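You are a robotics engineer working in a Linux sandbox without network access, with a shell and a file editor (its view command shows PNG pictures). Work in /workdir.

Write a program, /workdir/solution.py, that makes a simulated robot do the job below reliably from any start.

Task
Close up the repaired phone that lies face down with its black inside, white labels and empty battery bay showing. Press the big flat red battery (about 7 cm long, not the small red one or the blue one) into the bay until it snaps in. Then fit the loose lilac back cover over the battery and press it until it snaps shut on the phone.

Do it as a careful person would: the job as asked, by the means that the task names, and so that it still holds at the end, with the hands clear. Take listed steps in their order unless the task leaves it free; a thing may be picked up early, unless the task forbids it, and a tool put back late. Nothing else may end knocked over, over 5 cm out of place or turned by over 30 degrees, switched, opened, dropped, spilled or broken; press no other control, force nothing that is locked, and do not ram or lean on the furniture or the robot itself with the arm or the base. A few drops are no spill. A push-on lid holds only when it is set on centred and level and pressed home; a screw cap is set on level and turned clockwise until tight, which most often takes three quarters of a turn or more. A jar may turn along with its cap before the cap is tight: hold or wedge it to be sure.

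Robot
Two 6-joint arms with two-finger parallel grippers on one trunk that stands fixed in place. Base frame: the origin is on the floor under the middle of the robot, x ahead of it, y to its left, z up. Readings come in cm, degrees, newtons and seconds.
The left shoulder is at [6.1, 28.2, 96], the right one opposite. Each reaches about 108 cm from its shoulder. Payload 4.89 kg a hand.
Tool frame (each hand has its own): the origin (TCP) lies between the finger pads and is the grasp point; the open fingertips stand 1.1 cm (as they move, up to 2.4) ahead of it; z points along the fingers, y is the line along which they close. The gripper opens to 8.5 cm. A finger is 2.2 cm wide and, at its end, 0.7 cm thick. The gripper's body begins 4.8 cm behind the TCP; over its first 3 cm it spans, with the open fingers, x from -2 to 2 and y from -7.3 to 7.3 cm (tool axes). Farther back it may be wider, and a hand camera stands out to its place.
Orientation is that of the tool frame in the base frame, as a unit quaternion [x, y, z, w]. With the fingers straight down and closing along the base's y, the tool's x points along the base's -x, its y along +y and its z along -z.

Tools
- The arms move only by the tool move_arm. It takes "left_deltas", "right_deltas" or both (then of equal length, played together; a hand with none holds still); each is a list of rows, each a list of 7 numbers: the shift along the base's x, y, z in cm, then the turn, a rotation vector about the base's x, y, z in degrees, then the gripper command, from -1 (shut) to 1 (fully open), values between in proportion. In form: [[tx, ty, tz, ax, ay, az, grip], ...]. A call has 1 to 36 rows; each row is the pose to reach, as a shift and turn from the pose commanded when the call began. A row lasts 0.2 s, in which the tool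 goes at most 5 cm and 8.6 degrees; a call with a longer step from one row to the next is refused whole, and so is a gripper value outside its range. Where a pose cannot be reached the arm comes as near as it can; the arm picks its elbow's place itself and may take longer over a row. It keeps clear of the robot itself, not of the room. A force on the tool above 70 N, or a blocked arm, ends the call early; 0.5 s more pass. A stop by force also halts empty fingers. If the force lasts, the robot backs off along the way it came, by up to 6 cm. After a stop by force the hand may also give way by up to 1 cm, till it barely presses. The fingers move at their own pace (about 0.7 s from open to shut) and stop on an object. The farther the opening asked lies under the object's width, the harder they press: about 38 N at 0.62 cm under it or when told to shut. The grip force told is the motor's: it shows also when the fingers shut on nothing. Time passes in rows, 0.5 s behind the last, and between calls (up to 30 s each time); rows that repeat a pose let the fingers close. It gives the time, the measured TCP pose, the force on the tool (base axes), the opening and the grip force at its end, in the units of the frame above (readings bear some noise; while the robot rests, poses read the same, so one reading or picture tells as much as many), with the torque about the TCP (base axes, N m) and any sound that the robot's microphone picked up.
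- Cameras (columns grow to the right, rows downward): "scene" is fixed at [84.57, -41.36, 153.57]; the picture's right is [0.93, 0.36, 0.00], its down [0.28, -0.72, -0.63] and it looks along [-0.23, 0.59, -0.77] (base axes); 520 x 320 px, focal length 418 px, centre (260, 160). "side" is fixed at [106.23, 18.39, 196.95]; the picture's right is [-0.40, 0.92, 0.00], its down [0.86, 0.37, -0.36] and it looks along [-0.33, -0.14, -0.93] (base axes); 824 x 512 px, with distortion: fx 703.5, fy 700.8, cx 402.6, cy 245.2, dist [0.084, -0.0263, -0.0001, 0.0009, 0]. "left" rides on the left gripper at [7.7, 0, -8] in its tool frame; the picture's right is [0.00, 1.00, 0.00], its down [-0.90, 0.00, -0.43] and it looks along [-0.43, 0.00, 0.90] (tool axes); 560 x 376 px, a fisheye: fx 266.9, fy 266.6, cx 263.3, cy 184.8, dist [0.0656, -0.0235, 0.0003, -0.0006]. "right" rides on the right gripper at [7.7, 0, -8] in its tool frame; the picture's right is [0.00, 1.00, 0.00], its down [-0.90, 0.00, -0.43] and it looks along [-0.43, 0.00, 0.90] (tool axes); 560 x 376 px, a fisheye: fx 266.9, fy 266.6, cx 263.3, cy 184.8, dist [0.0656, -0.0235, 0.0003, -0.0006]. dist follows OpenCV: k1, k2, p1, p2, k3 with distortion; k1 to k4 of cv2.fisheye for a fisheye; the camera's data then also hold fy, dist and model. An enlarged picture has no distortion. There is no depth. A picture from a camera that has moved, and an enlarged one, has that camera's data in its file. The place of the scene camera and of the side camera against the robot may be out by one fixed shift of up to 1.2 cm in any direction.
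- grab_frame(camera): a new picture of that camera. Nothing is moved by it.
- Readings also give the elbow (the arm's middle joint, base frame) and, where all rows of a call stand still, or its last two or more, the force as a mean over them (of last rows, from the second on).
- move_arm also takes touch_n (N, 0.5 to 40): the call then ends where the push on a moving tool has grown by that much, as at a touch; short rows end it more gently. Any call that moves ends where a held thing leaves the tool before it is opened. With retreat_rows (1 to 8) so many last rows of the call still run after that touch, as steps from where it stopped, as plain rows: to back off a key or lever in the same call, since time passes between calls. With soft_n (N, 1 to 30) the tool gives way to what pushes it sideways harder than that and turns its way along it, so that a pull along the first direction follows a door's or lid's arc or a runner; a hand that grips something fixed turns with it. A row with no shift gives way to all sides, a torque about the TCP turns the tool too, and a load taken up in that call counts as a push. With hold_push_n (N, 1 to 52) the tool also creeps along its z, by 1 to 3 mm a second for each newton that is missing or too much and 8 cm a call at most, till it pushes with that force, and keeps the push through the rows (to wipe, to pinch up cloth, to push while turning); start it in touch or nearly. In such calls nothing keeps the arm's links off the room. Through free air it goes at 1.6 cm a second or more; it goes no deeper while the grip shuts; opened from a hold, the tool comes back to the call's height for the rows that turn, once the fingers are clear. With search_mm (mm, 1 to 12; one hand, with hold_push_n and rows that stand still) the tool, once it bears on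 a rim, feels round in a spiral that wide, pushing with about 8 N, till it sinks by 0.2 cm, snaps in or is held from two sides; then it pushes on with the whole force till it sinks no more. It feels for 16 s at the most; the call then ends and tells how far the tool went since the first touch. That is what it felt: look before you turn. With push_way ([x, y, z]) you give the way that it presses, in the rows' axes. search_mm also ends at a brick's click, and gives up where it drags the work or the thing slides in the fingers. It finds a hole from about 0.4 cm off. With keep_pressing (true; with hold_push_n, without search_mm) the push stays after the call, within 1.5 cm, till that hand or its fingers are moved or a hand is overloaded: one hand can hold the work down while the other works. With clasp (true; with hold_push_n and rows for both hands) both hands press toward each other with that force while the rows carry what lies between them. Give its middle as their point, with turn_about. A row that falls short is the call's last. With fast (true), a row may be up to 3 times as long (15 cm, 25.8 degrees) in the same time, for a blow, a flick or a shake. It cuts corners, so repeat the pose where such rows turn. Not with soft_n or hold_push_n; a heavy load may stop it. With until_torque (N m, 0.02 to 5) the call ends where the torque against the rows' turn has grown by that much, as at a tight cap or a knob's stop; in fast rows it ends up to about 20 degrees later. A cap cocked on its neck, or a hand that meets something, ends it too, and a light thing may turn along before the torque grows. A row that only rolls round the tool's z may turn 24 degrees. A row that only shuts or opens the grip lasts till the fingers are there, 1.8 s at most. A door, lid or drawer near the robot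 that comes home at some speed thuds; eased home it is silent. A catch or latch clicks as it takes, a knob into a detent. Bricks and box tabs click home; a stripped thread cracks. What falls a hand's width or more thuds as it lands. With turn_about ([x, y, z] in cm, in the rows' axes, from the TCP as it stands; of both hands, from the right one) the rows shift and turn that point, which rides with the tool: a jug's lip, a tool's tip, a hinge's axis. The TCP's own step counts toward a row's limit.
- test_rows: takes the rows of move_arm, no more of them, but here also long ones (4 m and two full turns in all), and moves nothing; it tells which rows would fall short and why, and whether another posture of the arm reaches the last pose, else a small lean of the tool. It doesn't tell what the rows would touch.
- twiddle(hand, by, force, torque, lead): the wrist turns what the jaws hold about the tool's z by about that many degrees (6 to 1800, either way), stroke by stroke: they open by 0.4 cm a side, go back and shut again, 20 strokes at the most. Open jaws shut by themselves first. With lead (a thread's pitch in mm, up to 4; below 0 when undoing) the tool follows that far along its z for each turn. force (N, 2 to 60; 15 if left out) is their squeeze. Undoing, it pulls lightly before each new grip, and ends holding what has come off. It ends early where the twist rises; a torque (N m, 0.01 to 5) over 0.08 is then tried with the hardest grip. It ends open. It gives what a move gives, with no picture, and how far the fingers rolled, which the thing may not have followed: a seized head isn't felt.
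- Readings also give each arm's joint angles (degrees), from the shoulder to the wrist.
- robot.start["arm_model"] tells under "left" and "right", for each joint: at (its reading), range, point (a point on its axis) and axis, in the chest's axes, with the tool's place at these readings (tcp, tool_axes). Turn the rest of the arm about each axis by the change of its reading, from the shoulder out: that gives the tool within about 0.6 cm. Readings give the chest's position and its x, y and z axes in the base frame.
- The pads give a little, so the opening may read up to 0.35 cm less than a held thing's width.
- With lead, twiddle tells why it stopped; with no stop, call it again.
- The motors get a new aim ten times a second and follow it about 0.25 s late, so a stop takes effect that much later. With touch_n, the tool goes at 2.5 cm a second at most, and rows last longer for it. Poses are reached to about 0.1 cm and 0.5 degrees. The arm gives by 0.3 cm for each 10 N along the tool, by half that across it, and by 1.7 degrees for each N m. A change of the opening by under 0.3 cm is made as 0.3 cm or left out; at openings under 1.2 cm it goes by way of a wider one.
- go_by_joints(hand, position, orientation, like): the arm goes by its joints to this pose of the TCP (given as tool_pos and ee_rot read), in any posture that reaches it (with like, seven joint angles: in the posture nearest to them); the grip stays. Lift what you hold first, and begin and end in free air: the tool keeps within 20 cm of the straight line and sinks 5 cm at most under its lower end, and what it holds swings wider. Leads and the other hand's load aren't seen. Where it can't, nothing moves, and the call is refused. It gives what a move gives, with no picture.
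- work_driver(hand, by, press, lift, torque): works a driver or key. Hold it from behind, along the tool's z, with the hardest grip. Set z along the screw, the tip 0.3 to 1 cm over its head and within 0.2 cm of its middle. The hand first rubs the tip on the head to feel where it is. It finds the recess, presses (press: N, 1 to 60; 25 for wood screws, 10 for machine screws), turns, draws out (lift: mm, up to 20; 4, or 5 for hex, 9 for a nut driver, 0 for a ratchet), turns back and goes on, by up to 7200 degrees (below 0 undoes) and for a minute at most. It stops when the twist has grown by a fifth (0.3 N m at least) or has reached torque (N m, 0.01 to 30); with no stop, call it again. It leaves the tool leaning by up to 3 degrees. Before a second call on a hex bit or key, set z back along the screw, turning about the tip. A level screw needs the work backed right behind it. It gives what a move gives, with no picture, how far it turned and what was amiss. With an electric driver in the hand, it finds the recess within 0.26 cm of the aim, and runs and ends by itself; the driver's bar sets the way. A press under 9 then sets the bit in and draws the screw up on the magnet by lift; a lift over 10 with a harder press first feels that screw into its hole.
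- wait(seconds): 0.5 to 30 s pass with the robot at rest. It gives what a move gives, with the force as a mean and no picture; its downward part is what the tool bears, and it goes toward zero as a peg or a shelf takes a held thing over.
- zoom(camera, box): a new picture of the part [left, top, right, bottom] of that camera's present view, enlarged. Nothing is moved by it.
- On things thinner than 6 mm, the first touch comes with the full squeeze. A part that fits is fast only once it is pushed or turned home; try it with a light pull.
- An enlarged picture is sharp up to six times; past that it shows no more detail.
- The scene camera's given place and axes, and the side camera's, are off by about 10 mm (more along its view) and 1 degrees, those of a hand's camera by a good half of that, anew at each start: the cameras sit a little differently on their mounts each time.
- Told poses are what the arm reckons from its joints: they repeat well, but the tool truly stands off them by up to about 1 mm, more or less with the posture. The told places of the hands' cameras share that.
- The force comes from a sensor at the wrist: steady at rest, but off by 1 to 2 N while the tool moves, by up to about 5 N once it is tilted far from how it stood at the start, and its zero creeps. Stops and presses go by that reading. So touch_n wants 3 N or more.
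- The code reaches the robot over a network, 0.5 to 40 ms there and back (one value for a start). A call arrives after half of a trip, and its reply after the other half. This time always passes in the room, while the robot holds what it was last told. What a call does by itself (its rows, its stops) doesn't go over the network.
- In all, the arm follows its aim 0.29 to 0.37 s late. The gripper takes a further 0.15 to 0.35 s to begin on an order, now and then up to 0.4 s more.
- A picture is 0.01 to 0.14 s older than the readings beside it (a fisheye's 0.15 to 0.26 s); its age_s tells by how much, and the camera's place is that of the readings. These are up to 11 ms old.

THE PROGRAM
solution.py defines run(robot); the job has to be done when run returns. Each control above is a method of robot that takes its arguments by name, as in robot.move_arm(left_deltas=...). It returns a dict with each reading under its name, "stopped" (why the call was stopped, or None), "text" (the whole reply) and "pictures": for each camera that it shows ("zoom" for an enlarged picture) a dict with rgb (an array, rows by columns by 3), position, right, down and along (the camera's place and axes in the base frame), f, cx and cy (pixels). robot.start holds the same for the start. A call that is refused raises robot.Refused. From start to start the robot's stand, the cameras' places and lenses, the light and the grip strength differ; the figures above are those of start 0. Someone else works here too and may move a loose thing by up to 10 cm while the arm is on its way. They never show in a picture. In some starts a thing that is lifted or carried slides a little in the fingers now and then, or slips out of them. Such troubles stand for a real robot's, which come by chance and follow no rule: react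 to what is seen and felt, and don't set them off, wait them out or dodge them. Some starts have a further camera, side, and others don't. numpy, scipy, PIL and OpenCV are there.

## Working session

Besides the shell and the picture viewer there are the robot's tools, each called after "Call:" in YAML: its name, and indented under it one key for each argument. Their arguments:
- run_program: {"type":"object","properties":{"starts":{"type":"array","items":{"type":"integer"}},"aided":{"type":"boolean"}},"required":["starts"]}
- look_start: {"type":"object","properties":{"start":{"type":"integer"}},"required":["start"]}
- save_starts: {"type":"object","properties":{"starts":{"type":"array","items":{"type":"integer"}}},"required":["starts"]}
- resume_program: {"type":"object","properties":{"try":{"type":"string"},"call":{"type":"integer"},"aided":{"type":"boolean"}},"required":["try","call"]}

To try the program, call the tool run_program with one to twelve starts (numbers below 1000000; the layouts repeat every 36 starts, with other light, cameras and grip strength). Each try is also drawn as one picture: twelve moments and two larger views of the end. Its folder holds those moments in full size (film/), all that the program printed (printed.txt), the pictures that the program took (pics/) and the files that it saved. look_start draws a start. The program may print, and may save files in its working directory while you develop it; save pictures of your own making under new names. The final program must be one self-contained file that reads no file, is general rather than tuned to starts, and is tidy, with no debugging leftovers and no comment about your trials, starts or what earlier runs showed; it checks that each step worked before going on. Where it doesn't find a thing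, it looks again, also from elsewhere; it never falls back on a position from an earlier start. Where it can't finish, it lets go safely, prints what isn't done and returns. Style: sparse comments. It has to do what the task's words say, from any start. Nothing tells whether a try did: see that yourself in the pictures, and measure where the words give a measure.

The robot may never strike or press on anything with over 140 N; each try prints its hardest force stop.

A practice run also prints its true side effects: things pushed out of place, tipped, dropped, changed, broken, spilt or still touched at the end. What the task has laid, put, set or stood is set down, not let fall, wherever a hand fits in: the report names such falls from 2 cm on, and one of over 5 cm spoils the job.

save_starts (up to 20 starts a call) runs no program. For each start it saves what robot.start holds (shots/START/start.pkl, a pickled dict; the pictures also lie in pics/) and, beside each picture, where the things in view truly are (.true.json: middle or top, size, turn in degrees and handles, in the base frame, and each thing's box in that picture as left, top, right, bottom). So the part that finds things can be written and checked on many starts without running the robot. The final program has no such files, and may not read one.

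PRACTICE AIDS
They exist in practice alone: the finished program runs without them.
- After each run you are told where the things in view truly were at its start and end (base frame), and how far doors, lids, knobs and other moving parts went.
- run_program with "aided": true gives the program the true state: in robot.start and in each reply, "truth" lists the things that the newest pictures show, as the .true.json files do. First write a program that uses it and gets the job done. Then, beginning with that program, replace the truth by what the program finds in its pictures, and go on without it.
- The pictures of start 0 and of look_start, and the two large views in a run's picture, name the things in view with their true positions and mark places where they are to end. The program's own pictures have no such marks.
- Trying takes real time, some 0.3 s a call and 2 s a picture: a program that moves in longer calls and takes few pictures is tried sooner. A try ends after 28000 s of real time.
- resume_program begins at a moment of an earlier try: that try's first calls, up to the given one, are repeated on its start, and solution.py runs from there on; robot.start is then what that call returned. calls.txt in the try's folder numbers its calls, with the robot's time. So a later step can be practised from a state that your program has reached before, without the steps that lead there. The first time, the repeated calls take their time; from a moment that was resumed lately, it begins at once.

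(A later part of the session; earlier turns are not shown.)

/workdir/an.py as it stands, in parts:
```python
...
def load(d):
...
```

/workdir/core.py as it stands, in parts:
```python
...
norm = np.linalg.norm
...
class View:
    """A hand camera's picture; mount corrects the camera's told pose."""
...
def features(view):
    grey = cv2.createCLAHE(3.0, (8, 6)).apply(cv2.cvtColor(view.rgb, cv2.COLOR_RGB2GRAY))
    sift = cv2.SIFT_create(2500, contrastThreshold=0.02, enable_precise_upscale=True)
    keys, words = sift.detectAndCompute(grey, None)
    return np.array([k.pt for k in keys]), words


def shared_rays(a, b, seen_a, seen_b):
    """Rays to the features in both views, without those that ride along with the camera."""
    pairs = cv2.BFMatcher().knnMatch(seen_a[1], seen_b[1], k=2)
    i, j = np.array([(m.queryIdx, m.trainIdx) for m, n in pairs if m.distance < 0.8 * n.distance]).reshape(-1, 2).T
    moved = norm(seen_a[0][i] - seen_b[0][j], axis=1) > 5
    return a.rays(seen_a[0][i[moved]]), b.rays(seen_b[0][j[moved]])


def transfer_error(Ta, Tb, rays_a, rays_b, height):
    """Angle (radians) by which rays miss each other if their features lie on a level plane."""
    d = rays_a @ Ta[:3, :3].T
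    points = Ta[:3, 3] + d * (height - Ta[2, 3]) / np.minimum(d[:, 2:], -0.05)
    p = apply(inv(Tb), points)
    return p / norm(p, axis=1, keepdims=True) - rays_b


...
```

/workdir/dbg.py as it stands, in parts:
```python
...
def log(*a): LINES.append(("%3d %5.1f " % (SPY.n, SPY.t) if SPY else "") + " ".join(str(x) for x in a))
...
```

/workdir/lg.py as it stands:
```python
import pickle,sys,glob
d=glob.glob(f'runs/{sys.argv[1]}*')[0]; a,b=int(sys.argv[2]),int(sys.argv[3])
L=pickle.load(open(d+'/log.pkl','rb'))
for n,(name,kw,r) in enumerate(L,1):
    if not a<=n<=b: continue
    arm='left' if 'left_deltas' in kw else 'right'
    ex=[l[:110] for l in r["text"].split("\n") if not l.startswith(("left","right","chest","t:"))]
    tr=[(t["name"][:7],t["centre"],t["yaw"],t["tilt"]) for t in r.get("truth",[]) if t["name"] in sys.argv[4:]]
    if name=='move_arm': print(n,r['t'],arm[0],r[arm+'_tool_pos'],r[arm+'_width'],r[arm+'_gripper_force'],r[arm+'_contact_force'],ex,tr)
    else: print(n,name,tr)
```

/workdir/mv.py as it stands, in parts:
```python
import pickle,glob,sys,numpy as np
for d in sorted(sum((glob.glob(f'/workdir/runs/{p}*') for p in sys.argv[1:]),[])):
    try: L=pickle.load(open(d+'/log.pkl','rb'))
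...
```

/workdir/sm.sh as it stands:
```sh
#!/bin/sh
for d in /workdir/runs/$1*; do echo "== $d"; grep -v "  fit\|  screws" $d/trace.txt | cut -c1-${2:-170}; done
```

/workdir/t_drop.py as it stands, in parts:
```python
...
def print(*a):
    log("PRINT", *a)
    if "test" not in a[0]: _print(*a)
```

Call:
run_program:
  starts: [112,113,114,115,116,117,118,119,120,121,122,123]

```text
start 112: the program ran to its end; ended at 162 s after 122 calls; force stops 0; side effects: none; picture: runs/032_start112/film.png
truly, at the start (base frame, cm): rear housing middle [89.0, 5.0, 79.1], turned -90.0 degrees; phone battery middle [89.0, -12.0, 78.2], turned -90.0 degrees; back cover middle [89.0, 22.0, 78.2], turned -90.0 degrees; keypad phone middle [89.0, 5.0, 78.4], turned -90.0 degrees
truly, at the end (base frame, cm): rear housing middle [89.0, 5.0, 79.1], turned -90.0 degrees; housing screw middle [86.8, -0.8, 78.8], turned -90.0 degrees; housing screw middle [91.1, -0.8, 78.8], turned -90.0 degrees; back cover middle [89.0, 5.0, 79.3], turned -90.0 degrees; phone battery middle [89.0, 4.6, 79.2], turned -90.0 degrees; keypad phone middle [89.0, 5.0, 78.4], turned -90.0 degrees
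truly, parts that move: station heat knob turns from -120 (shut) to 120 (open) degrees: -120 at the start, -120 to -120 on the way, -120 at the end; station power switch turns from -10 (shut) to 10 (open) degrees: -10 at the start, -10 to -10 on the way, -10 at the end
Trying again: stopped in row 5 (right hand): the held thing left the tool; the commanded pose is now the measured one.
Done: the battery and the cover have snapped in.

start 113: the program ran to its end; ended at 135 s after 99 calls; force stops 0; side effects: none; picture: runs/032_start113/film.png
truly, at the start (base frame, cm): rear housing middle [89.0, 0.0, 79.1], turned -90.0 degrees; back cover middle [89.0, 17.0, 78.2], turned -90.0 degrees; phone battery middle [89.0, -17.0, 78.2], turned -90.0 degrees
truly, at the end (base frame, cm): rear housing middle [89.0, 0.0, 79.1], turned -90.0 degrees; housing screw middle [86.8, 5.8, 78.8], turned -90.0 degrees; housing screw middle [91.1, 5.8, 78.8], turned -90.0 degrees; phone battery middle [89.0, -0.4, 79.2], turned -90.0 degrees; back cover middle [89.0, 0.0, 79.3], turned -90.0 degrees
truly, parts that move: station heat knob turns from -120 (shut) to 120 (open) degrees: -120 at the start, -120 to -120 on the way, -120 at the end; station power switch turns from -10 (shut) to 10 (open) degrees: -10 at the start, -10 to -10 on the way, -10 at the end
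Done: the battery and the cover have snapped in.

start 114: the program ran to its end; ended at 152 s after 114 calls; force stops 0; side effects: none; picture: runs/032_start114/film.png
truly, at the start (base frame, cm): rear housing middle [84.0, 5.0, 79.1], turned -90.0 degrees; back cover middle [84.0, 22.0, 78.2], turned -90.0 degrees; phone battery middle [84.0, -12.0, 78.2], turned -90.0 degrees; keypad phone middle [84.0, 5.0, 78.4], turned -90.0 degrees; charging socket middle [100.5, 34.5, 78.1], turned -80.0 degrees
truly, at the end (base frame, cm): rear housing middle [84.1, 5.0, 79.1], turned -90.0 degrees; back cover middle [84.1, 5.0, 79.3], turned -90.0 degrees; housing screw middle [82.0, -0.8, 78.8], turned -90.0 degrees; phone battery middle [84.1, 4.6, 79.2], turned -90.0 degrees; keypad phone middle [84.1, 5.0, 78.4], turned -90.0 degrees; housing screw middle [86.3, -0.8, 78.8], turned -90.0 degrees; charging socket middle [100.5, 34.5, 78.1], turned -80.0 degrees
truly, parts that move: station heat knob turns from -120 (shut) to 120 (open) degrees: -120 at the start, -120 to -120 on the way, -120 at the end; station power switch turns from -10 (shut) to 10 (open) degrees: -10 at the start, -10 to -10 on the way, -10 at the end
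Done: the battery and the cover have snapped in.

start 115: the program ran to its end; ended at 159 s after 126 calls; force stops 0; side effects: none; picture: runs/032_start115/film.png
truly, at the start (base frame, cm): rear housing middle [89.0, 5.0, 79.1], turned -90.0 degrees; phone battery middle [89.0, -12.0, 78.2], turned -90.0 degrees; back cover middle [89.0, 22.0, 78.2], turned -90.0 degrees; speaker board middle [102.5, -40.0, 78.1], turned -90.0 degrees; soldering iron middle [106.5, -27.4, 81.1], turned 0.0 degrees; iron rest middle [106.5, -26.5, 80.0], turned -90.0 degrees; keypad phone middle [89.0, 5.0, 78.4], turned -90.0 degrees
truly, at the end (base frame, cm): rear housing middle [89.1, 5.0, 79.1], turned -90.0 degrees; speaker board middle [102.5, -40.0, 78.1], turned -90.0 degrees; housing screw middle [86.9, -0.9, 78.8], turned -90.0 degrees; soldering iron middle [106.5, -27.4, 81.1], turned 0.0 degrees; iron rest middle [106.5, -26.5, 80.0], turned -90.0 degrees; housing screw middle [91.2, -0.9, 78.8], turned -90.0 degrees; phone battery middle [89.1, 4.6, 79.2], turned -90.0 degrees; back cover middle [89.1, 5.0, 79.3], turned -90.0 degrees; keypad phone middle [89.1, 5.0, 78.4], turned -90.0 degrees
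truly, parts that move: station heat knob turns from -120 (shut) to 120 (open) degrees: -120 at the start, -120 to -120 on the way, -120 at the end; station power switch turns from -10 (shut) to 10 (open) degrees: -10 at the start, -10 to -10 on the way, -10 at the end
Trying again: stopped in row 6 (right hand): the held thing left the tool; the commanded pose is now the measured one.
Done: the battery and the cover have snapped in.

start 116: the program ran to its end; ended at 145 s after 111 calls; force stops 0; side effects: none; picture: runs/032_start116/film.png
truly, at the start (base frame, cm): rear housing middle [89.0, 0.0, 79.1], turned -90.0 degrees; phone battery middle [89.0, -17.0, 78.2], turned -90.0 degrees; back cover middle [89.0, 17.0, 78.2], turned -90.0 degrees; speaker board middle [102.5, -45.0, 78.1], turned -90.0 degrees; soldering iron middle [106.5, -32.4, 81.1], turned 0.0 degrees
truly, at the end (base frame, cm): rear housing middle [89.0, 0.0, 79.1], turned -90.0 degrees; housing screw middle [86.9, 5.9, 78.8], turned -90.0 degrees; speaker board middle [102.5, -45.0, 78.1], turned -90.0 degrees; soldering iron middle [106.5, -32.4, 81.1], turned 0.0 degrees
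truly, parts that move: station heat knob turns from -120 (shut) to 120 (open) degrees: -120 at the start, -120 to -120 on the way, -120 at the end; station power switch turns from -10 (shut) to 10 (open) degrees: -10 at the start, -10 to -10 on the way, -10 at the end
Done: the battery and the cover have snapped in.

start 117: the program ran to its end; ended at 146 s after 108 calls; force stops 0; side effects: none; picture: runs/032_start117/film.png
truly, at the start (base frame, cm): rear housing middle [84.0, 5.0, 79.1], turned -90.0 degrees; phone battery middle [84.0, -12.0, 78.2], turned -90.0 degrees; back cover middle [84.0, 22.0, 78.2], turned -90.0 degrees; soldering iron middle [101.5, -27.4, 81.1], turned 0.0 degrees; speaker board middle [97.5, -40.0, 78.1], turned -90.0 degrees; iron rest middle [101.5, -26.5, 80.0], turned -90.0 degrees; keypad phone middle [84.0, 5.0, 78.4], turned -90.0 degrees
truly, at the end (base frame, cm): rear housing middle [84.1, 4.9, 79.1], turned -90.0 degrees; housing screw middle [81.9, -1.0, 78.8], turned -90.0 degrees; housing screw middle [86.2, -1.0, 78.8], turned -90.0 degrees; soldering iron middle [101.5, -27.4, 81.1], turned 0.0 degrees; speaker board middle [97.5, -40.0, 78.1], turned -90.0 degrees; iron rest middle [101.5, -26.5, 80.0], turned -90.0 degrees; phone battery middle [84.1, 4.5, 79.2], turned -90.0 degrees; back cover middle [84.1, 4.9, 79.3], turned -90.0 degrees; keypad phone middle [84.1, 4.9, 78.4], turned -90.0 degrees
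truly, parts that move: station heat knob turns from -120 (shut) to 120 (open) degrees: -120 at the start, -120 to -120 on the way, -120 at the end; station power switch turns from -10 (shut) to 10 (open) degrees: -10 at the start, -10 to -10 on the way, -10 at the end
Done: the battery and the cover have snapped in.

start 118: the program ran to its end; ended at 138 s after 108 calls; force stops 0; side effects: none; picture: runs/032_start118/film.png
truly, at the start (base frame, cm): rear housing middle [89.0, 5.0, 79.1], turned -90.0 degrees; phone battery middle [89.0, -12.0, 78.2], turned -90.0 degrees; back cover middle [89.0, 22.0, 78.2], turned -90.0 degrees; speaker board middle [102.5, -40.0, 78.1], turned -90.0 degrees; soldering iron middle [106.5, -27.4, 81.1], turned 0.0 degrees
truly, at the end (base frame, cm): rear housing middle [89.1, 5.0, 79.1], turned -90.0 degrees; housing screw middle [86.9, -0.9, 78.8], turned -90.0 degrees; housing screw middle [91.2, -0.9, 78.8], turned -90.0 degrees; speaker board middle [102.5, -40.0, 78.1], turned -90.0 degrees; back cover middle [89.1, 5.0, 79.3], turned -90.0 degrees; soldering iron middle [106.5, -27.4, 81.1], turned 0.0 degrees; phone battery middle [89.1, 4.6, 79.2], turned -90.0 degrees
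truly, parts that move: station heat knob turns from -120 (shut) to 120 (open) degrees: -120 at the start, -120 to -120 on the way, -120 at the end; station power switch turns from -10 (shut) to 10 (open) degrees: -10 at the start, -10 to -10 on the way, -10 at the end
Done: the battery and the cover have snapped in.

start 119: the program ran to its end; ended at 160 s after 117 calls; force stops 0; side effects: none; picture: runs/032_start119/film.png
truly, at the start (base frame, cm): rear housing middle [89.0, 0.0, 79.1], turned -90.0 degrees; back cover middle [89.0, 17.0, 78.2], turned -90.0 degrees; phone battery middle [89.0, -17.0, 78.2], turned -90.0 degrees
truly, at the end (base frame, cm): rear housing middle [88.8, 0.0, 79.1], turned -90.0 degrees
truly, parts that move: station heat knob turns from -120 (shut) to 120 (open) degrees: -120 at the start, -120 to -120 on the way, -120 at the end; station power switch turns from -10 (shut) to 10 (open) degrees: -10 at the start, -10 to -10 on the way, -10 at the end
Trying again: stopped in row 4 (left hand): the held thing left the tool; the commanded pose is now the measured one.
Trying again: stopped in row 3 (left hand): the held thing left the tool; the commanded pose is now the measured one.
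Done: the battery and the cover have snapped in.

start 120: the program ran to its end; ended at 135 s after 99 calls; force stops 0; side effects: none; picture: runs/032_start120/film.png
truly, at the start (base frame, cm): rear housing middle [84.0, 5.0, 79.1], turned -90.0 degrees; back cover middle [84.0, 22.0, 78.2], turned -90.0 degrees; phone battery middle [84.0, -12.0, 78.2], turned -90.0 degrees; keypad phone middle [84.0, 5.0, 78.4], turned -90.0 degrees; charging socket middle [100.5, 34.5, 78.1], turned -80.0 degrees; soldering iron middle [101.5, -27.4, 81.1], turned 0.0 degrees; iron rest middle [101.5, -26.5, 80.0], turned -90.0 degrees; speaker board middle [97.5, -40.0, 78.1], turned -90.0 degrees
truly, at the end (base frame, cm): rear housing middle [84.0, 5.0, 79.1], turned -90.0 degrees; housing screw middle [81.9, -0.9, 78.8], turned -90.0 degrees; back cover middle [84.0, 5.0, 79.3], turned -90.0 degrees; phone battery middle [84.0, 4.6, 79.2], turned -90.0 degrees; keypad phone middle [84.0, 5.0, 78.4], turned -90.0 degrees; housing screw middle [86.2, -0.9, 78.8], turned -90.0 degrees; charging socket middle [100.5, 34.5, 78.1], turned -80.0 degrees; soldering iron middle [101.5, -27.4, 81.1], turned 0.0 degrees; iron rest middle [101.5, -26.5, 80.0], turned -90.0 degrees; speaker board middle [97.5, -40.0, 78.1], turned -90.0 degrees
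truly, parts that move: station heat knob turns from -120 (shut) to 120 (open) degrees: -120 at the start, -120 to -120 on the way, -120 at the end; station power switch turns from -10 (shut) to 10 (open) degrees: -10 at the start, -10 to -10 on the way, -10 at the end
Done: the battery and the cover have snapped in.

start 121: the program ran to its end; ended at 134 s after 105 calls; force stops 0; side effects: none; picture: runs/032_start121/film.png
truly, at the start (base frame, cm): rear housing middle [89.0, 5.0, 79.1], turned -90.0 degrees; phone battery middle [89.0, -12.0, 78.2], turned -90.0 degrees; keypad phone middle [89.0, 5.0, 78.4], turned -90.0 degrees; soldering iron middle [106.5, -27.4, 81.1], turned 0.0 degrees
truly, at the end (base frame, cm): rear housing middle [89.0, 5.0, 79.1], turned -90.0 degrees; housing screw middle [86.8, -0.9, 78.8], turned -90.0 degrees; housing screw middle [91.1, -0.9, 78.8], turned -90.0 degrees; phone battery middle [89.0, 4.6, 79.2], turned -90.0 degrees; back cover middle [89.0, 5.0, 79.3], turned -90.0 degrees; keypad phone middle [89.0, 5.0, 78.4], turned -90.0 degrees; soldering iron middle [106.5, -27.4, 81.1], turned 0.0 degrees
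truly, parts that move: station heat knob turns from -120 (shut) to 120 (open) degrees: -120 at the start, -120 to -120 on the way, -120 at the end; station power switch turns from -10 (shut) to 10 (open) degrees: -10 at the start, -10 to -10 on the way, -10 at the end
Done: the battery and the cover have snapped in.

start 122: the program ran to its end; ended at 150 s after 110 calls; force stops 0; side effects: none; picture: runs/032_start122/film.png
truly, at the start (base frame, cm): rear housing middle [89.0, 0.0, 79.1], turned -90.0 degrees; phone battery middle [89.0, -17.0, 78.2], turned -90.0 degrees; back cover middle [89.0, 17.0, 78.2], turned -90.0 degrees; keypad phone middle [89.0, 0.0, 78.4], turned -90.0 degrees; soldering iron middle [106.5, -32.4, 81.1], turned 0.0 degrees; speaker board middle [102.5, -45.0, 78.1], turned -90.0 degrees; iron rest middle [106.5, -31.5, 80.0], turned -90.0 degrees
truly, at the end (base frame, cm): rear housing middle [89.0, 0.0, 79.1], turned -90.0 degrees; housing screw middle [86.9, 5.8, 78.8], turned -90.0 degrees; phone battery middle [89.0, -0.4, 79.2], turned -90.0 degrees; back cover middle [89.0, 0.0, 79.3], turned -90.0 degrees; keypad phone middle [89.0, 0.0, 78.4], turned -90.0 degrees; soldering iron middle [106.5, -32.4, 81.1], turned 0.0 degrees; housing screw middle [91.2, 5.8, 78.8], turned -90.0 degrees; speaker board middle [102.5, -45.0, 78.1], turned -90.0 degrees; iron rest middle [106.5, -31.5, 80.0], turned -90.0 degrees
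truly, parts that move: station heat knob turns from -120 (shut) to 120 (open) degrees: -120 at the start, -120 to -120 on the way, -120 at the end; station power switch turns from -10 (shut) to 10 (open) degrees: -10 at the start, -10 to -10 on the way, -10 at the end
Done: the battery and the cover have snapped in.

start 123: the program ran to its end; ended at 140 s after 108 calls; force stops 0; side effects: none; picture: runs/032_start123/film.png
truly, at the start (base frame, cm): rear housing middle [84.0, 5.0, 79.1], turned -90.0 degrees; phone battery middle [84.0, -12.0, 78.2], turned -90.0 degrees; back cover middle [84.0, 22.0, 78.2], turned -90.0 degrees; keypad phone middle [84.0, 5.0, 78.4], turned -90.0 degrees; soldering iron middle [101.5, -27.4, 81.1], turned 0.0 degrees; iron rest middle [101.5, -26.5, 80.0], turned -90.0 degrees; speaker board middle [97.5, -40.0, 78.1], turned -90.0 degrees
truly, at the end (base frame, cm): rear housing middle [83.9, 5.0, 79.1], turned -90.0 degrees; housing screw middle [81.8, -0.9, 78.8], turned -90.0 degrees; housing screw middle [86.1, -0.9, 78.8], turned -90.0 degrees; phone battery middle [83.9, 4.6, 79.2], turned -90.0 degrees; back cover middle [83.9, 5.0, 79.3], turned -90.0 degrees; keypad phone middle [83.9, 5.0, 78.4], turned -90.0 degrees; soldering iron middle [101.5, -27.4, 81.1], turned 0.0 degrees; iron rest middle [101.5, -26.5, 80.0], turned -90.0 degrees; speaker board middle [97.5, -40.0, 78.1], turned -90.0 degrees
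truly, parts that move: station heat knob turns from -120 (shut) to 120 (open) degrees: -120 at the start, -120 to -120 on the way, -120 at the end; station power switch turns from -10 (shut) to 10 (open) degrees: -10 at the start, -10 to -10 on the way, -10 at the end
Done: the battery and the cover have snapped in.
```

```bash
cd /workdir && cat > ends.py <<'E'
import sys,glob,cv2,numpy as np,json,os
o=[]
for p in sys.argv[1:]:
    for d in sorted(glob.glob(f'runs/{p}*')):
        z=sorted(glob.glob(d+'/pics/*_zoom.png'))[-1]
        a=cv2.imread(z); f=cv2.imread(sorted(glob.glob(d+'/film/*.png'))[-1])
        a=cv2.resize(a,(int(a.shape[1]*250/a.shape[0]),250)); f=cv2.resize(f,(400,250))
        c=np.zeros((250,640,3),np.uint8); c[:,:400]=f; w=min(240,a.shape[1]); c[:,400:400+w]=a[:,:w]
        cv2.putText(c,d.split('/')[1],(5,18),0,.6,(0,255,255),2); o.append(c)
k=min(3,len(o))
while len(o)%k: o.append(o[0]*0)
cv2.imwrite('m1.png',np.vstack([np.hstack(o[j:j+k]) for j in range(0,len(o),k)]))
E
python3 ends.py 031_start101 031_start103 031_start105 032_start116 032_start119 032_start113; for d in runs/031_start10[135] runs/032_start*; do echo $d $(grep " above" $d/trace.txt | tail -1 | cut -c11-) $(grep "  press" $d/trace.txt | sed 's/.*, \([0-9.]*\)\] snaps/\1 s/' | tr '\n' ';'); done
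```

```text
runs/031_start101 above [89.024 -0.065 79.147] h89.82 s0.15 heights [1.129 1.134 1.097 1.103] 10.7 s 1;22.0 s 2;
runs/031_start103 above [89.021 0.021 79.181] h89.96 s0.16 heights [1.154 1.147 1.121 1.114] 12.9 s 1;21.4 s 2;
runs/031_start105 above [89.104 -0.074 79.121] h89.69 s0.35 heights [1.138 1.128 1.064 1.054] 10.7 s 1;22.9 s 2;
runs/032_start112 above [88.872 5.043 79.067] h90.02 s0.26 heights [1.109 1.099 1.056 1.046] 10.9 s 1;23.1 s 2;
runs/032_start113 above [88.816 -0.011 79.132] h89.91 s0.15 heights [1.128 1.136 1.1 1.108] 11.8 s 1;20.9 s 2;
runs/032_start114 above [84.107 5.01 79.083] h90.04 s0.18 heights [1.13 1.137 1.092 1.099] 11.4 s 1;22.2 s 2;
runs/032_start115 above [89.057 4.993 79.148] h89.96 s0.26 heights [1.152 1.17 1.11 1.128] 11.2 s 1;22.4 s 2;
runs/032_start116 above [89.073 -0.05 79.083] h89.92 s0.28 heights [1.113 1.12 1.051 1.057] 11.7 s 1;21.0 s 2;
runs/032_start117 above [84.089 4.928 79.115] h89.98 s0.18 heights [1.14 1.144 1.101 1.106] 10.9 s 1;23.9 s 2;
runs/032_start118 above [88.947 4.977 79.137] h89.90 s0.29 heights [1.164 1.174 1.104 1.113] 11.4 s 1;21.5 s 2;
runs/032_start119 above [88.834 0.042 79.061] h89.66 s0.17 heights [1.088 1.097 1.056 1.065] 11.5 s 1;21.9 s 2;
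runs/032_start120 above [84.053 4.914 79.168] h89.92 s0.29 heights [1.156 1.15 1.093 1.087] 0.7 s 1;23.0 s 2;
runs/032_start121 above [88.985 5.08 79.126] h89.98 s0.26 heights [1.167 1.152 1.121 1.106] 9.9 s 1;22.1 s 2;
runs/032_start122 above [88.962 -0.001 79.179] h89.98 s0.27 heights [1.181 1.188 1.123 1.13 ] 12.4 s 1;19.9 s 2;
runs/032_start123 above [83.883 4.937 79.101] h89.94 s0.08 heights [1.069 1.071 1.051 1.053] 12.2 s 1;23.4 s 2;
```

View /workdir/m1.png

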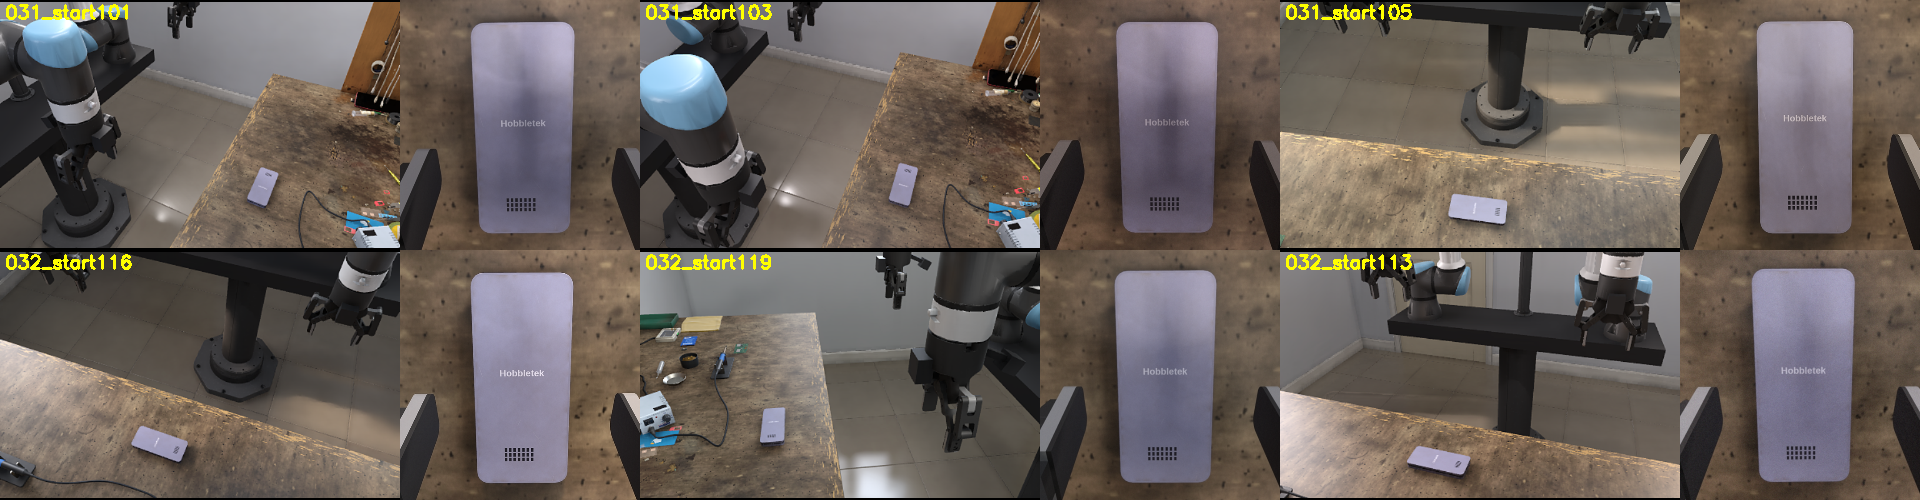

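```bash
cd /workdir && ./sm.sh 032_start120 150 | sed -n 8,22p; python3 lg.py 032_start120 38 56 | grep -v "test_rows" | cut -c1-200
```

```text
 20  36.4 bench seen 78.04 felt 77.95 True
 24  41.5 lifted [ 84.097 -12.008  80.873] h89.85 s0.54 4.76 20.7
 27  44.0 phone [84.051  4.984 77.958] h89.91 s0.00 z 0.01 
 32  47.5  hover [-0.072 -0.033 -0.042] h-0.01 s0.58
 35  49.9  hover [0.007 0.017 0.011] h-0.03 s0.66
 37  52.5  touch [0.016 0.014 0.35 ] h-0.03 s0.66 heights [1.309 1.269 1.365 1.325] tool 79.23
 39  55.1 stance right 0 15
 41  56.3 above [84.022  4.626 78.899] h89.89 s0.41 heights [0.953 0.98  0.922 0.95 ] 
 44  62.8  press 0 [0.6, -0.8, 0.7] snaps 1
 47  67.5 stance right 0 15
 49  68.7 above [84.006  4.597 78.894] h89.89 s0.27 heights [0.935 0.957 0.936 0.958] 
 50  68.7 bay [-0.403  0.005  0.956] h-0.02 s0.45
 60  83.5 left survey [ 0.201  0.399 -1.051] [0.477 0.102 0.005] 78.06 [249, 135, 229, 72, 150, 233]
 61  83.5 stance left 180 15
 63  87.6 above [84.014 21.897 78.188] h89.86 s0.28 heights [0.158 0.153 0.095 0.091] 
38 55.1 r [83.94, 4.81, 81.75] 6.47 0.1 [1.1, -1.1, -0.7] [] []
40 56.3 r [84.06, 4.81, 85.43] 6.47 0.2 [1.1, -0.3, -0.2] [] []
41 zoom []
42 59.0 r [84.06, 4.81, 85.43] 0.0 25.7 [1.1, -0.7, -0.3] [] []
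43 60.2 r [84.02, 5.12, 82.57] 0.0 25.1 [1.3, -0.5, -0.3] [] []
44 62.8 r [84.0, 5.1, 81.99] 0.0 25.2 [0.6, -0.8, 0.7] ['heard: snap', 'stopped in row 10 (right hand): the force on the tool changed by as much as was asked; the commanded pose now '] []
45 64.8 r [84.01, 5.1, 85.95] 0.0 25.9 [1.1, -0.5, -0.8] [] []
46 67.5 r [84.01, 5.1, 85.95] 6.44 0.0 [1.3, -0.7, -0.9] [] []
48 68.7 r [84.06, 4.81, 85.34] 6.44 0.1 [0.8, -0.4, -0.3] [] []
49 zoom []
50 zoom []
51 71.5 r [84.06, 4.81, 85.35] 8.5 0.0 [1.3, -0.3, -0.4] [] []
52 74.9 r [66.37, -22.05, 103.14] 8.5 0.1 [0.4, 0.2, -0.1] [] []
53 76.5 l [75.99, 32.01, 98.99] 8.5 0.0 [-0.1, 0.2, -0.5] [] []
54 grab_frame []
55 78.4 l [76.02, 17.98, 99.01] 8.5 0.0 [0.1, 0.2, 0.2] [] []
56 grab_frame []
```

Call:
run_program:
  starts: [124,125,126,127,128,129,130,131,132,133,134,135]

```text
start 124: the program ran to its end; ended at 144 s after 108 calls; force stops 0; side effects: none; picture: runs/033_start124/film.png
truly, at the start (base frame, cm): rear housing middle [89.0, 5.0, 79.1], turned -90.0 degrees; phone battery middle [89.0, -12.0, 78.2], turned -90.0 degrees; keypad phone middle [89.0, 5.0, 78.4], turned -90.0 degrees
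truly, at the end (base frame, cm): rear housing middle [89.2, 4.8, 79.1], turned -94.0 degrees; phone battery middle [89.1, 4.4, 79.2], turned -94.0 degrees; back cover middle [89.2, 4.8, 79.3], turned -93.0 degrees; keypad phone middle [89.2, 4.8, 78.4], turned -94.0 degrees
truly, parts that move: station heat knob turns from -120 (shut) to 120 (open) degrees: -120 at the start, -120 to -120 on the way, -120 at the end; station power switch turns from -10 (shut) to 10 (open) degrees: -10 at the start, -10 to -10 on the way, -10 at the end
Trying again: stopped in row 3 (left hand): the held thing left the tool; the commanded pose is now the measured one.
Done: the battery and the cover have snapped in.

start 125: the program ran to its end; ended at 136 s after 99 calls; force stops 0; side effects: none; picture: runs/033_start125/film.png
truly, at the start (base frame, cm): rear housing middle [89.0, 0.0, 79.1], turned -90.0 degrees; phone battery middle [89.0, -17.0, 78.2], turned -90.0 degrees; back cover middle [89.0, 17.0, 78.2], turned -90.0 degrees; keypad phone middle [89.0, 0.0, 78.4], turned -90.0 degrees
truly, at the end (base frame, cm): rear housing middle [89.0, 0.0, 79.1], turned -90.0 degrees; housing screw middle [86.9, 5.8, 78.8], turned -90.0 degrees; phone battery middle [89.0, -0.4, 79.2], turned -90.0 degrees; back cover middle [89.0, 0.0, 79.3], turned -90.0 degrees; keypad phone middle [89.0, 0.0, 78.4], turned -90.0 degrees
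truly, parts that move: station heat knob turns from -120 (shut) to 120 (open) degrees: -120 at the start, -120 to -120 on the way, -120 at the end; station power switch turns from -10 (shut) to 10 (open) degrees: -10 at the start, -10 to -10 on the way, -10 at the end
Done: the battery and the cover have snapped in.

start 126: the program ran to its end; ended at 136 s after 108 calls; force stops 0; side effects: none; picture: runs/033_start126/film.png
truly, at the start (base frame, cm): rear housing middle [89.0, 5.0, 79.1], turned -90.0 degrees; back cover middle [89.0, 22.0, 78.2], turned -90.0 degrees; keypad phone middle [89.0, 5.0, 78.4], turned -90.0 degrees; phone battery middle [89.0, -12.0, 78.2], turned -90.0 degrees
truly, at the end (base frame, cm): rear housing middle [89.1, 5.0, 79.1], turned -90.0 degrees; back cover middle [89.1, 5.0, 79.3], turned -90.0 degrees; phone battery middle [89.1, 4.6, 79.2], turned -90.0 degrees; keypad phone middle [89.1, 5.0, 78.4], turned -90.0 degrees; housing screw middle [86.9, -0.9, 78.8], turned -90.0 degrees; charging socket middle [105.5, 34.5, 78.1], turned -80.0 degrees; housing screw middle [91.2, -0.9, 78.8], turned -90.0 degrees
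truly, parts that move: station heat knob turns from -120 (shut) to 120 (open) degrees: -120 at the start, -120 to -120 on the way, -120 at the end; station power switch turns from -10 (shut) to 10 (open) degrees: -10 at the start, -10 to -10 on the way, -10 at the end
Done: the battery and the cover have snapped in.

start 127: the program ran to its end; ended at 139 s after 105 calls; force stops 0; side effects: none; picture: runs/033_start127/film.png
truly, at the start (base frame, cm): rear housing middle [89.0, 0.0, 79.1], turned -90.0 degrees; phone battery middle [89.0, -17.0, 78.2], turned -90.0 degrees; keypad phone middle [89.0, 0.0, 78.4], turned -90.0 degrees; back cover middle [89.0, 17.0, 78.2], turned -90.0 degrees
truly, at the end (base frame, cm): rear housing middle [89.0, 0.0, 79.1], turned -90.0 degrees; phone battery middle [89.0, -0.4, 79.2], turned -90.0 degrees; back cover middle [89.0, 0.0, 79.3], turned -90.0 degrees; keypad phone middle [89.0, 0.0, 78.4], turned -90.0 degrees; housing screw middle [86.8, 5.8, 78.8], turned -90.0 degrees; housing screw middle [91.1, 5.8, 78.8], turned -90.0 degrees
truly, parts that move: station heat knob turns from -120 (shut) to 120 (open) degrees: -120 at the start, -120 to -120 on the way, -120 at the end; station power switch turns from -10 (shut) to 10 (open) degrees: -10 at the start, -10 to -10 on the way, -10 at the end
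Done: the battery and the cover have snapped in.

start 128: the program ran to its end; ended at 142 s after 114 calls; force stops 0; side effects: none; picture: runs/033_start128/film.png
truly, at the start (base frame, cm): rear housing middle [89.0, 5.0, 79.1], turned -90.0 degrees; back cover middle [89.0, 22.0, 78.2], turned -90.0 degrees; phone battery middle [89.0, -12.0, 78.2], turned -90.0 degrees; keypad phone middle [89.0, 5.0, 78.4], turned -90.0 degrees
truly, at the end (base frame, cm): rear housing middle [89.0, 5.0, 79.1], turned -90.0 degrees; back cover middle [89.0, 5.0, 79.3], turned -90.0 degrees; housing screw middle [86.9, -0.9, 78.8], turned -90.0 degrees; phone battery middle [89.0, 4.6, 79.2], turned -90.0 degrees; keypad phone middle [89.0, 5.0, 78.4], turned -90.0 degrees
truly, parts that move: station heat knob turns from -120 (shut) to 120 (open) degrees: -120 at the start, -120 to -120 on the way, -120 at the end; station power switch turns from -10 (shut) to 10 (open) degrees: -10 at the start, -10 to -10 on the way, -10 at the end
Done: the battery and the cover have snapped in.

start 129: the program ran to its end; ended at 155 s after 114 calls; force stops 0; side effects: none; picture: runs/033_start129/film.png
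truly, at the start (base frame, cm): rear housing middle [89.0, 0.0, 79.1], turned -90.0 degrees; back cover middle [89.0, 17.0, 78.2], turned -90.0 degrees; phone battery middle [89.0, -17.0, 78.2], turned -90.0 degrees; keypad phone middle [89.0, 0.0, 78.4], turned -90.0 degrees; charging socket middle [105.5, 29.5, 78.1], turned -80.0 degrees
truly, at the end (base frame, cm): rear housing middle [89.0, 0.1, 79.1], turned -90.0 degrees; housing screw middle [86.8, 5.9, 78.8], turned -90.0 degrees; housing screw middle [91.1, 5.9, 78.8], turned -90.0 degrees; back cover middle [89.0, 0.1, 79.3], turned -90.0 degrees; phone battery middle [89.0, -0.3, 79.2], turned -90.0 degrees; keypad phone middle [89.0, 0.1, 78.4], turned -90.0 degrees; charging socket middle [105.5, 29.5, 78.1], turned -80.0 degrees
truly, parts that move: station heat knob turns from -120 (shut) to 120 (open) degrees: -120 at the start, -120 to -120 on the way, -120 at the end; station power switch turns from -10 (shut) to 10 (open) degrees: -10 at the start, -10 to -10 on the way, -10 at the end
Trying again: stopped in row 5 (right hand): the held thing left the tool; the commanded pose is now the measured one.
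Done: the battery and the cover have snapped in.

start 130: the program ran to its end; ended at 156 s after 126 calls; force stops 0; side effects: none; picture: runs/033_start130/film.png
truly, at the start (base frame, cm): rear housing middle [89.0, 5.0, 79.1], turned -90.0 degrees; back cover middle [89.0, 22.0, 78.2], turned -90.0 degrees; phone battery middle [89.0, -12.0, 78.2], turned -90.0 degrees
truly, at the end (base frame, cm): rear housing middle [89.1, 5.0, 79.1], turned -90.0 degrees
truly, parts that move: station heat knob turns from -120 (shut) to 120 (open) degrees: -120 at the start, -120 to -120 on the way, -120 at the end; station power switch turns from -10 (shut) to 10 (open) degrees: -10 at the start, -10 to -10 on the way, -10 at the end
Trying again: stopped in row 5 (right hand): the held thing left the tool; the commanded pose is now the measured one.
Done: the battery and the cover have snapped in.

start 131: the program ran to its end; ended at 154 s after 114 calls; force stops 0; side effects: none; picture: runs/033_start131/film.png
truly, at the start (base frame, cm): rear housing middle [89.0, 0.0, 79.1], turned -90.0 degrees; phone battery middle [89.0, -17.0, 78.2], turned -90.0 degrees; back cover middle [89.0, 17.0, 78.2], turned -90.0 degrees; keypad phone middle [89.0, 0.0, 78.4], turned -90.0 degrees; soldering iron middle [106.5, -32.4, 81.1], turned 0.0 degrees; iron rest middle [106.5, -31.5, 80.0], turned -90.0 degrees; speaker board middle [102.5, -45.0, 78.1], turned -90.0 degrees
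truly, at the end (base frame, cm): rear housing middle [89.0, 0.0, 79.1], turned -90.0 degrees; housing screw middle [86.9, 5.8, 78.8], turned -90.0 degrees; phone battery middle [89.0, -0.4, 79.2], turned -90.0 degrees; back cover middle [89.0, 0.0, 79.3], turned -90.0 degrees; keypad phone middle [89.0, 0.0, 78.4], turned -90.0 degrees; housing screw middle [91.2, 5.8, 78.8], turned -90.0 degrees; soldering iron middle [106.5, -32.4, 81.1], turned 0.0 degrees; iron rest middle [106.5, -31.5, 80.0], turned -90.0 degrees; speaker board middle [102.5, -45.0, 78.1], turned -90.0 degrees
truly, parts that move: station heat knob turns from -120 (shut) to 120 (open) degrees: -120 at the start, -120 to -120 on the way, -120 at the end; station power switch turns from -10 (shut) to 10 (open) degrees: -10 at the start, -10 to -10 on the way, -10 at the end
Trying again: stopped in row 5 (right hand): the held thing left the tool; the commanded pose is now the measured one.
Done: the battery and the cover have snapped in.

start 132: the program ran to its end; ended at 179 s after 142 calls; force stops 0; side effects: none; picture: runs/033_start132/film.png
truly, at the start (base frame, cm): rear housing middle [89.0, 5.0, 79.1], turned -90.0 degrees; phone battery middle [89.0, -12.0, 78.2], turned -90.0 degrees
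truly, at the end (base frame, cm): rear housing middle [89.1, 5.0, 79.1], turned -90.0 degrees
truly, parts that move: station heat knob turns from -120 (shut) to 120 (open) degrees: -120 at the start, -120 to -120 on the way, -120 at the end; station power switch turns from -10 (shut) to 10 (open) degrees: -10 at the start, -10 to -10 on the way, -10 at the end
Trying again: stopped in row 5 (right hand): the held thing left the tool; the commanded pose is now the measured one.
Trying again: stopped in row 5 (right hand): the held thing left the tool; the commanded pose is now the measured one.
Done: the battery and the cover have snapped in.

start 133: the program ran to its end; ended at 142 s after 106 calls; force stops 0; side effects: none; picture: runs/033_start133/film.png
truly, at the start (base frame, cm): rear housing middle [89.0, 0.0, 79.1], turned -90.0 degrees; phone battery middle [89.0, -17.0, 78.2], turned -90.0 degrees; back cover middle [89.0, 17.0, 78.2], turned -90.0 degrees; speaker board middle [102.5, -45.0, 78.1], turned -90.0 degrees; soldering iron middle [106.5, -32.4, 81.1], turned 0.0 degrees; iron rest middle [106.5, -31.5, 80.0], turned -90.0 degrees; keypad phone middle [89.0, 0.0, 78.4], turned -90.0 degrees
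truly, at the end (base frame, cm): rear housing middle [89.1, 0.0, 79.1], turned -90.0 degrees; housing screw middle [86.9, 5.9, 78.8], turned -90.0 degrees; speaker board middle [102.5, -45.0, 78.1], turned -90.0 degrees; soldering iron middle [106.5, -32.4, 81.1], turned 0.0 degrees; housing screw middle [91.2, 5.9, 78.8], turned -90.0 degrees; iron rest middle [106.5, -31.5, 80.0], turned -90.0 degrees; back cover middle [89.1, 0.0, 79.3], turned -90.0 degrees; phone battery middle [89.1, -0.4, 79.2], turned -90.0 degrees; keypad phone middle [89.1, 0.0, 78.4], turned -90.0 degrees
truly, parts that move: station heat knob turns from -120 (shut) to 120 (open) degrees: -120 at the start, -120 to -120 on the way, -120 at the end; station power switch turns from -10 (shut) to 10 (open) degrees: -10 at the start, -10 to -10 on the way, -10 at the end
Done: the battery and the cover have snapped in.

start 134: the program ran to its end; ended at 177 s after 145 calls; force stops 0; side effects: none; picture: runs/033_start134/film.png
truly, at the start (base frame, cm): rear housing middle [89.0, 5.0, 79.1], turned -90.0 degrees; phone battery middle [89.0, -12.0, 78.2], turned -90.0 degrees; back cover middle [89.0, 22.0, 78.2], turned -90.0 degrees; keypad phone middle [89.0, 5.0, 78.4], turned -90.0 degrees
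truly, at the end (base frame, cm): rear housing middle [89.0, 5.0, 79.1], turned -90.0 degrees; phone battery middle [89.0, 4.6, 79.2], turned -90.0 degrees; back cover middle [89.0, 5.0, 79.3], turned -90.0 degrees; keypad phone middle [89.0, 5.0, 78.4], turned -90.0 degrees
truly, parts that move: station heat knob turns from -120 (shut) to 120 (open) degrees: -120 at the start, -120 to -120 on the way, -120 at the end; station power switch turns from -10 (shut) to 10 (open) degrees: -10 at the start, -10 to -10 on the way, -10 at the end
Trying again: stopped in row 7 (right hand): the held thing left the tool; the commanded pose is now the measured one.
Trying again: stopped in row 3 (left hand): the held thing left the tool; the commanded pose is now the measured one.
Done: the battery and the cover have snapped in.

start 135: the program ran to its end; ended at 140 s after 102 calls; force stops 0; side effects: none; picture: runs/033_start135/film.png
truly, at the start (base frame, cm): rear housing middle [89.0, 0.0, 79.1], turned -90.0 degrees; back cover middle [89.0, 17.0, 78.2], turned -90.0 degrees; phone battery middle [89.0, -17.0, 78.2], turned -90.0 degrees; keypad phone middle [89.0, 0.0, 78.4], turned -90.0 degrees
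truly, at the end (base frame, cm): rear housing middle [89.0, 0.0, 79.1], turned -90.0 degrees; housing screw middle [86.9, 5.9, 78.8], turned -90.0 degrees; housing screw middle [91.2, 5.9, 78.8], turned -90.0 degrees; back cover middle [89.0, 0.0, 79.3], turned -90.0 degrees; phone battery middle [89.0, -0.4, 79.2], turned -90.0 degrees; keypad phone middle [89.0, 0.0, 78.4], turned -90.0 degrees
truly, parts that move: station heat knob turns from -120 (shut) to 120 (open) degrees: -120 at the start, -120 to -120 on the way, -120 at the end; station power switch turns from -10 (shut) to 10 (open) degrees: -10 at the start, -10 to -10 on the way, -10 at the end
Done: the battery and the cover have snapped in.
```

```bash
cd /workdir && ./sm.sh 033_start124 130 | sed -n '/left survey/,$p'; python3 lg.py 033_start124 70 100 | grep -v "test_rows\|zoom" | cut -c1-150; for d in runs/033_start*; do echo $d $(grep " above" $d/trace.txt | tail -1 | cut -c11-) $(grep "  press" $d/trace.txt | sed 's/.*, \([0-9.]*\)\] snaps/\1 s/' | tr '\n' ';'); done; python3 ends.py 033_start124 033_start130 033_start132
```

```text
 66  87.0 left survey [ 0.129 -0.004 -0.49 ] [-0.028 -0.253 -0.21 ] 78.09 [477, 210, 357, 90, 193, 374]
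 67  87.0 stance left 180 15
 69  92.2 above [88.989 21.98  78.079] h90.10 s0.20 heights [ 0.016  0.016 -0.03  -0.03 ] 
 71  97.2 bench seen 78.08 felt 77.96 True
 75 102.2 lifted [88.928 21.979 80.858] h90.10 s0.16 5.58 19.7
 78 104.7 phone [88.965  4.977 77.97 ] h90.06 s0.00 z 0.01 
 83 108.5  hover [-0.039  0.049 -0.016] h0.06 s0.18
 85 110.6 PRINT Trying again: stopped in row 3 (left hand): the held thing left the tool; the commanded pose is now the measured o
 89 114.8 found cover [89.115  4.837 79.173] h86.81 s0.19
 90 114.8 stance left 180 15
 92 118.0 above [89.119  4.819 79.177] h86.84 s0.21 heights [1.239 1.239 1.191 1.191] 
101 131.8  press 0 [-4.7, 1.8, 22.7] snaps 2
104 136.9 stance left 180 15
106 138.2 above [89.128  4.808 79.049] h86.74 s0.18 heights [1.099 1.109 1.065 1.075] 
108 144.3 PRINT Done: the battery and the cover have snapped in.
70 93.4 l [88.93, 21.81, 82.39] 7.33 0.1 [-0.5, 0.0, 0.4] [] []
71 97.2 l [89.0, 21.81, 79.71] 7.33 0.4 [0.2, 0.6, 2.2] ['stopped in row 17 (left hand): the force on the tool changed by as much as was asked; the co
72 98.2 l [89.0, 21.82, 80.2] 7.33 0.1 [-0.3, 0.9, -0.3] [] []
73 100.5 l [89.0, 21.82, 80.2] 5.58 19.2 [-0.3, 0.8, -0.2] [] []
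74 102.2 l [88.98, 21.81, 83.13] 5.58 19.7 [-0.7, 0.9, -0.2] [] []
77 104.7 l [89.03, 10.11, 83.08] 5.58 19.7 [-0.1, 1.4, 0.3] [] []
80 106.3 l [89.04, 5.4, 83.15] 5.58 19.0 [-0.6, -0.2, -0.2] [] []
81 107.2 l [89.02, 5.41, 82.14] 5.58 19.3 [0.1, 0.7, 0.7] [] []
82 108.5 l [88.97, 4.79, 81.85] 5.58 18.8 [-0.7, 0.8, 0.2] [] []
84 109.6 l [89.03, 5.41, 82.18] 5.58 19.0 [-0.7, -0.4, 0.8] [] []
85 110.6 l [89.09, 4.87, 81.93] 5.03 1.2 [-1.5, 0.9, 1.7] ['stopped in row 3 (left hand): the held thing left the tool; the commanded pose is now the 
86 112.3 l [89.07, 4.87, 86.94] 5.19 0.1 [-0.7, 0.7, -0.5] [] []
87 114.8 l [89.07, 4.87, 86.94] 8.5 0.1 [-0.4, 0.9, -0.2] [] []
88 grab_frame []
91 118.0 l [89.06, 4.63, 85.44] 7.33 0.2 [-0.2, 0.5, 0.5] [] []
93 121.0 l [89.06, 4.63, 85.45] 0.0 31.8 [-0.1, 0.6, 0.2] [] []
94 122.3 l [89.1, 4.37, 82.79] 0.0 31.1 [-0.4, 0.4, 0.9] [] []
95 125.2 l [89.09, 4.37, 82.21] 0.0 30.5 [-0.1, 0.8, 2.1] ['stopped in row 12 (left hand): the force on the tool changed by as much as was asked; the 
96 126.3 l [89.1, 4.37, 82.19] 0.0 31.1 [-1.1, 1.1, 6.2] [] []
97 127.4 l [89.11, 4.37, 82.17] 0.0 31.2 [-2.1, 1.5, 9.3] [] []
98 128.5 l [89.12, 4.37, 82.16] 0.0 31.1 [-3.0, 1.2, 12.5] [] []
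99 129.6 l [89.11, 4.37, 82.12] 0.0 31.0 [-1.8, 1.4, 17.1] [] []
100 130.8 l [89.14, 4.36, 82.11] 0.0 30.7 [-4.9, 1.9, 20.8] [] []
runs/033_start124 above [89.128 4.808 79.049] h86.74 s0.18 heights [1.099 1.109 1.065 1.075] 10.8 s 1;22.7 s 2;
runs/033_start125 above [88.943 -0.134 79.112] h90.12 s0.27 heights [1.157 1.17 1.103 1.117] 12.3 s 1;22.1 s 2;
runs/033_start126 above [89.035 4.945 79.129] h89.83 s0.24 heights [1.148 1.15 1.095 1.097] 12.2 s 1;22.3 s 2;
runs/033_start127 above [88.935 -0.033 79.129] h90.10 s0.25 heights [1.149 1.148 1.092 1.091] 11.8 s 1;22.5 s 2;
runs/033_start128 above [88.854 4.998 79.084] h90.02 s0.13 heights [1.09 1.098 1.068 1.076] 12.4 s 1;22.5 s 2;
runs/033_start129 above [88.927 0.141 79.099] h89.72 s0.27 heights [1.162 1.167 1.102 1.107] 11.6 s 1;21.4 s 2;
runs/033_start130 above [89.064 5.047 79.049] h89.96 s0.26 heights [1.145 1.152 1.089 1.096] 12.9 s 1;20.2 s 2;
runs/033_start131 above [88.906 -0.079 79.084] h89.77 s0.33 heights [1.14 1.141 1.066 1.067] 11.8 s 1;20.9 s 2;
runs/033_start132 above [89.175 5.097 79.159] h90.36 s0.19 heights [1.147 1.14 1.108 1.101] 13.3 s 1;21.3 s 2;
runs/033_start133 above [89.089 -0.075 79.197] h90.01 s0.28 heights [1.187 1.172 1.136 1.121] 12.0 s 1;23.3 s 2;
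runs/033_start134 above [89.037 5.127 79.172] h89.71 s0.21 heights [1.146 1.144 1.099 1.097] 11.6 s 1;22.0 s 2;
runs/033_start135 above [88.963 0.083 79.173] h89.94 s0.23 heights [1.17 1.166 1.12 1.116] 12.6 s 1;20.9 s 2;
```

View /workdir/m1.png

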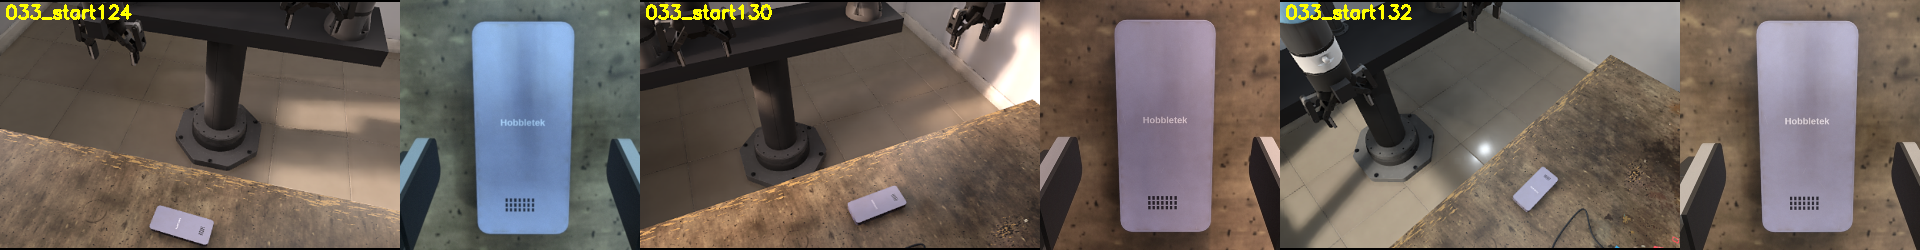

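```bash
cd /workdir && cat > t4.py <<'E'
import pickle,glob,numpy as np
exec(open('core.py').read())
out=[]
for d in sorted(glob.glob('runs/03[0-3]*'))+sorted(glob.glob('runs/02[6-9]*')):
    try: L=pickle.load(open(d+'/log.pkl','rb'))
    except Exception: continue
    for cam in ('right','left'):
        P=[r['pictures'][cam] for n,kw,r in L if n=='grab_frame' and kw['camera']==cam][:2]
        if len(P)<2: continue
        a,b=[View(p,np.eye(4)) for p in P]
        if abs(norm(a.told[:3,3]-b.told[:3,3])-14)>0.5: continue
        rays=shared_rays(a,b,features(a),features(b))
        heights=a.told[2,3]-np.arange(12,60,.25)
        v=np.array([np.exp(-(norm(transfer_error(a.told,b.told,*rays,z),axis=1)/0.015)**2).sum() for z in heights])
        z=heights[v.argmax()]
        out.append((z,v.max(),v[abs(heights-z)>6].max()))
out=np.array(out); print(len(out)); print(np.percentile(out,[0,5,50,95,100],axis=0).round(1))
E
python3 t4.py
```

```text
134
[[7.630e+01 2.333e+02 3.000e-01]
 [7.680e+01 3.064e+02 7.000e-01]
 [7.780e+01 4.507e+02 2.200e+00]
 [7.890e+01 5.929e+02 5.200e+00]
 [7.980e+01 6.333e+02 7.900e+00]]
```

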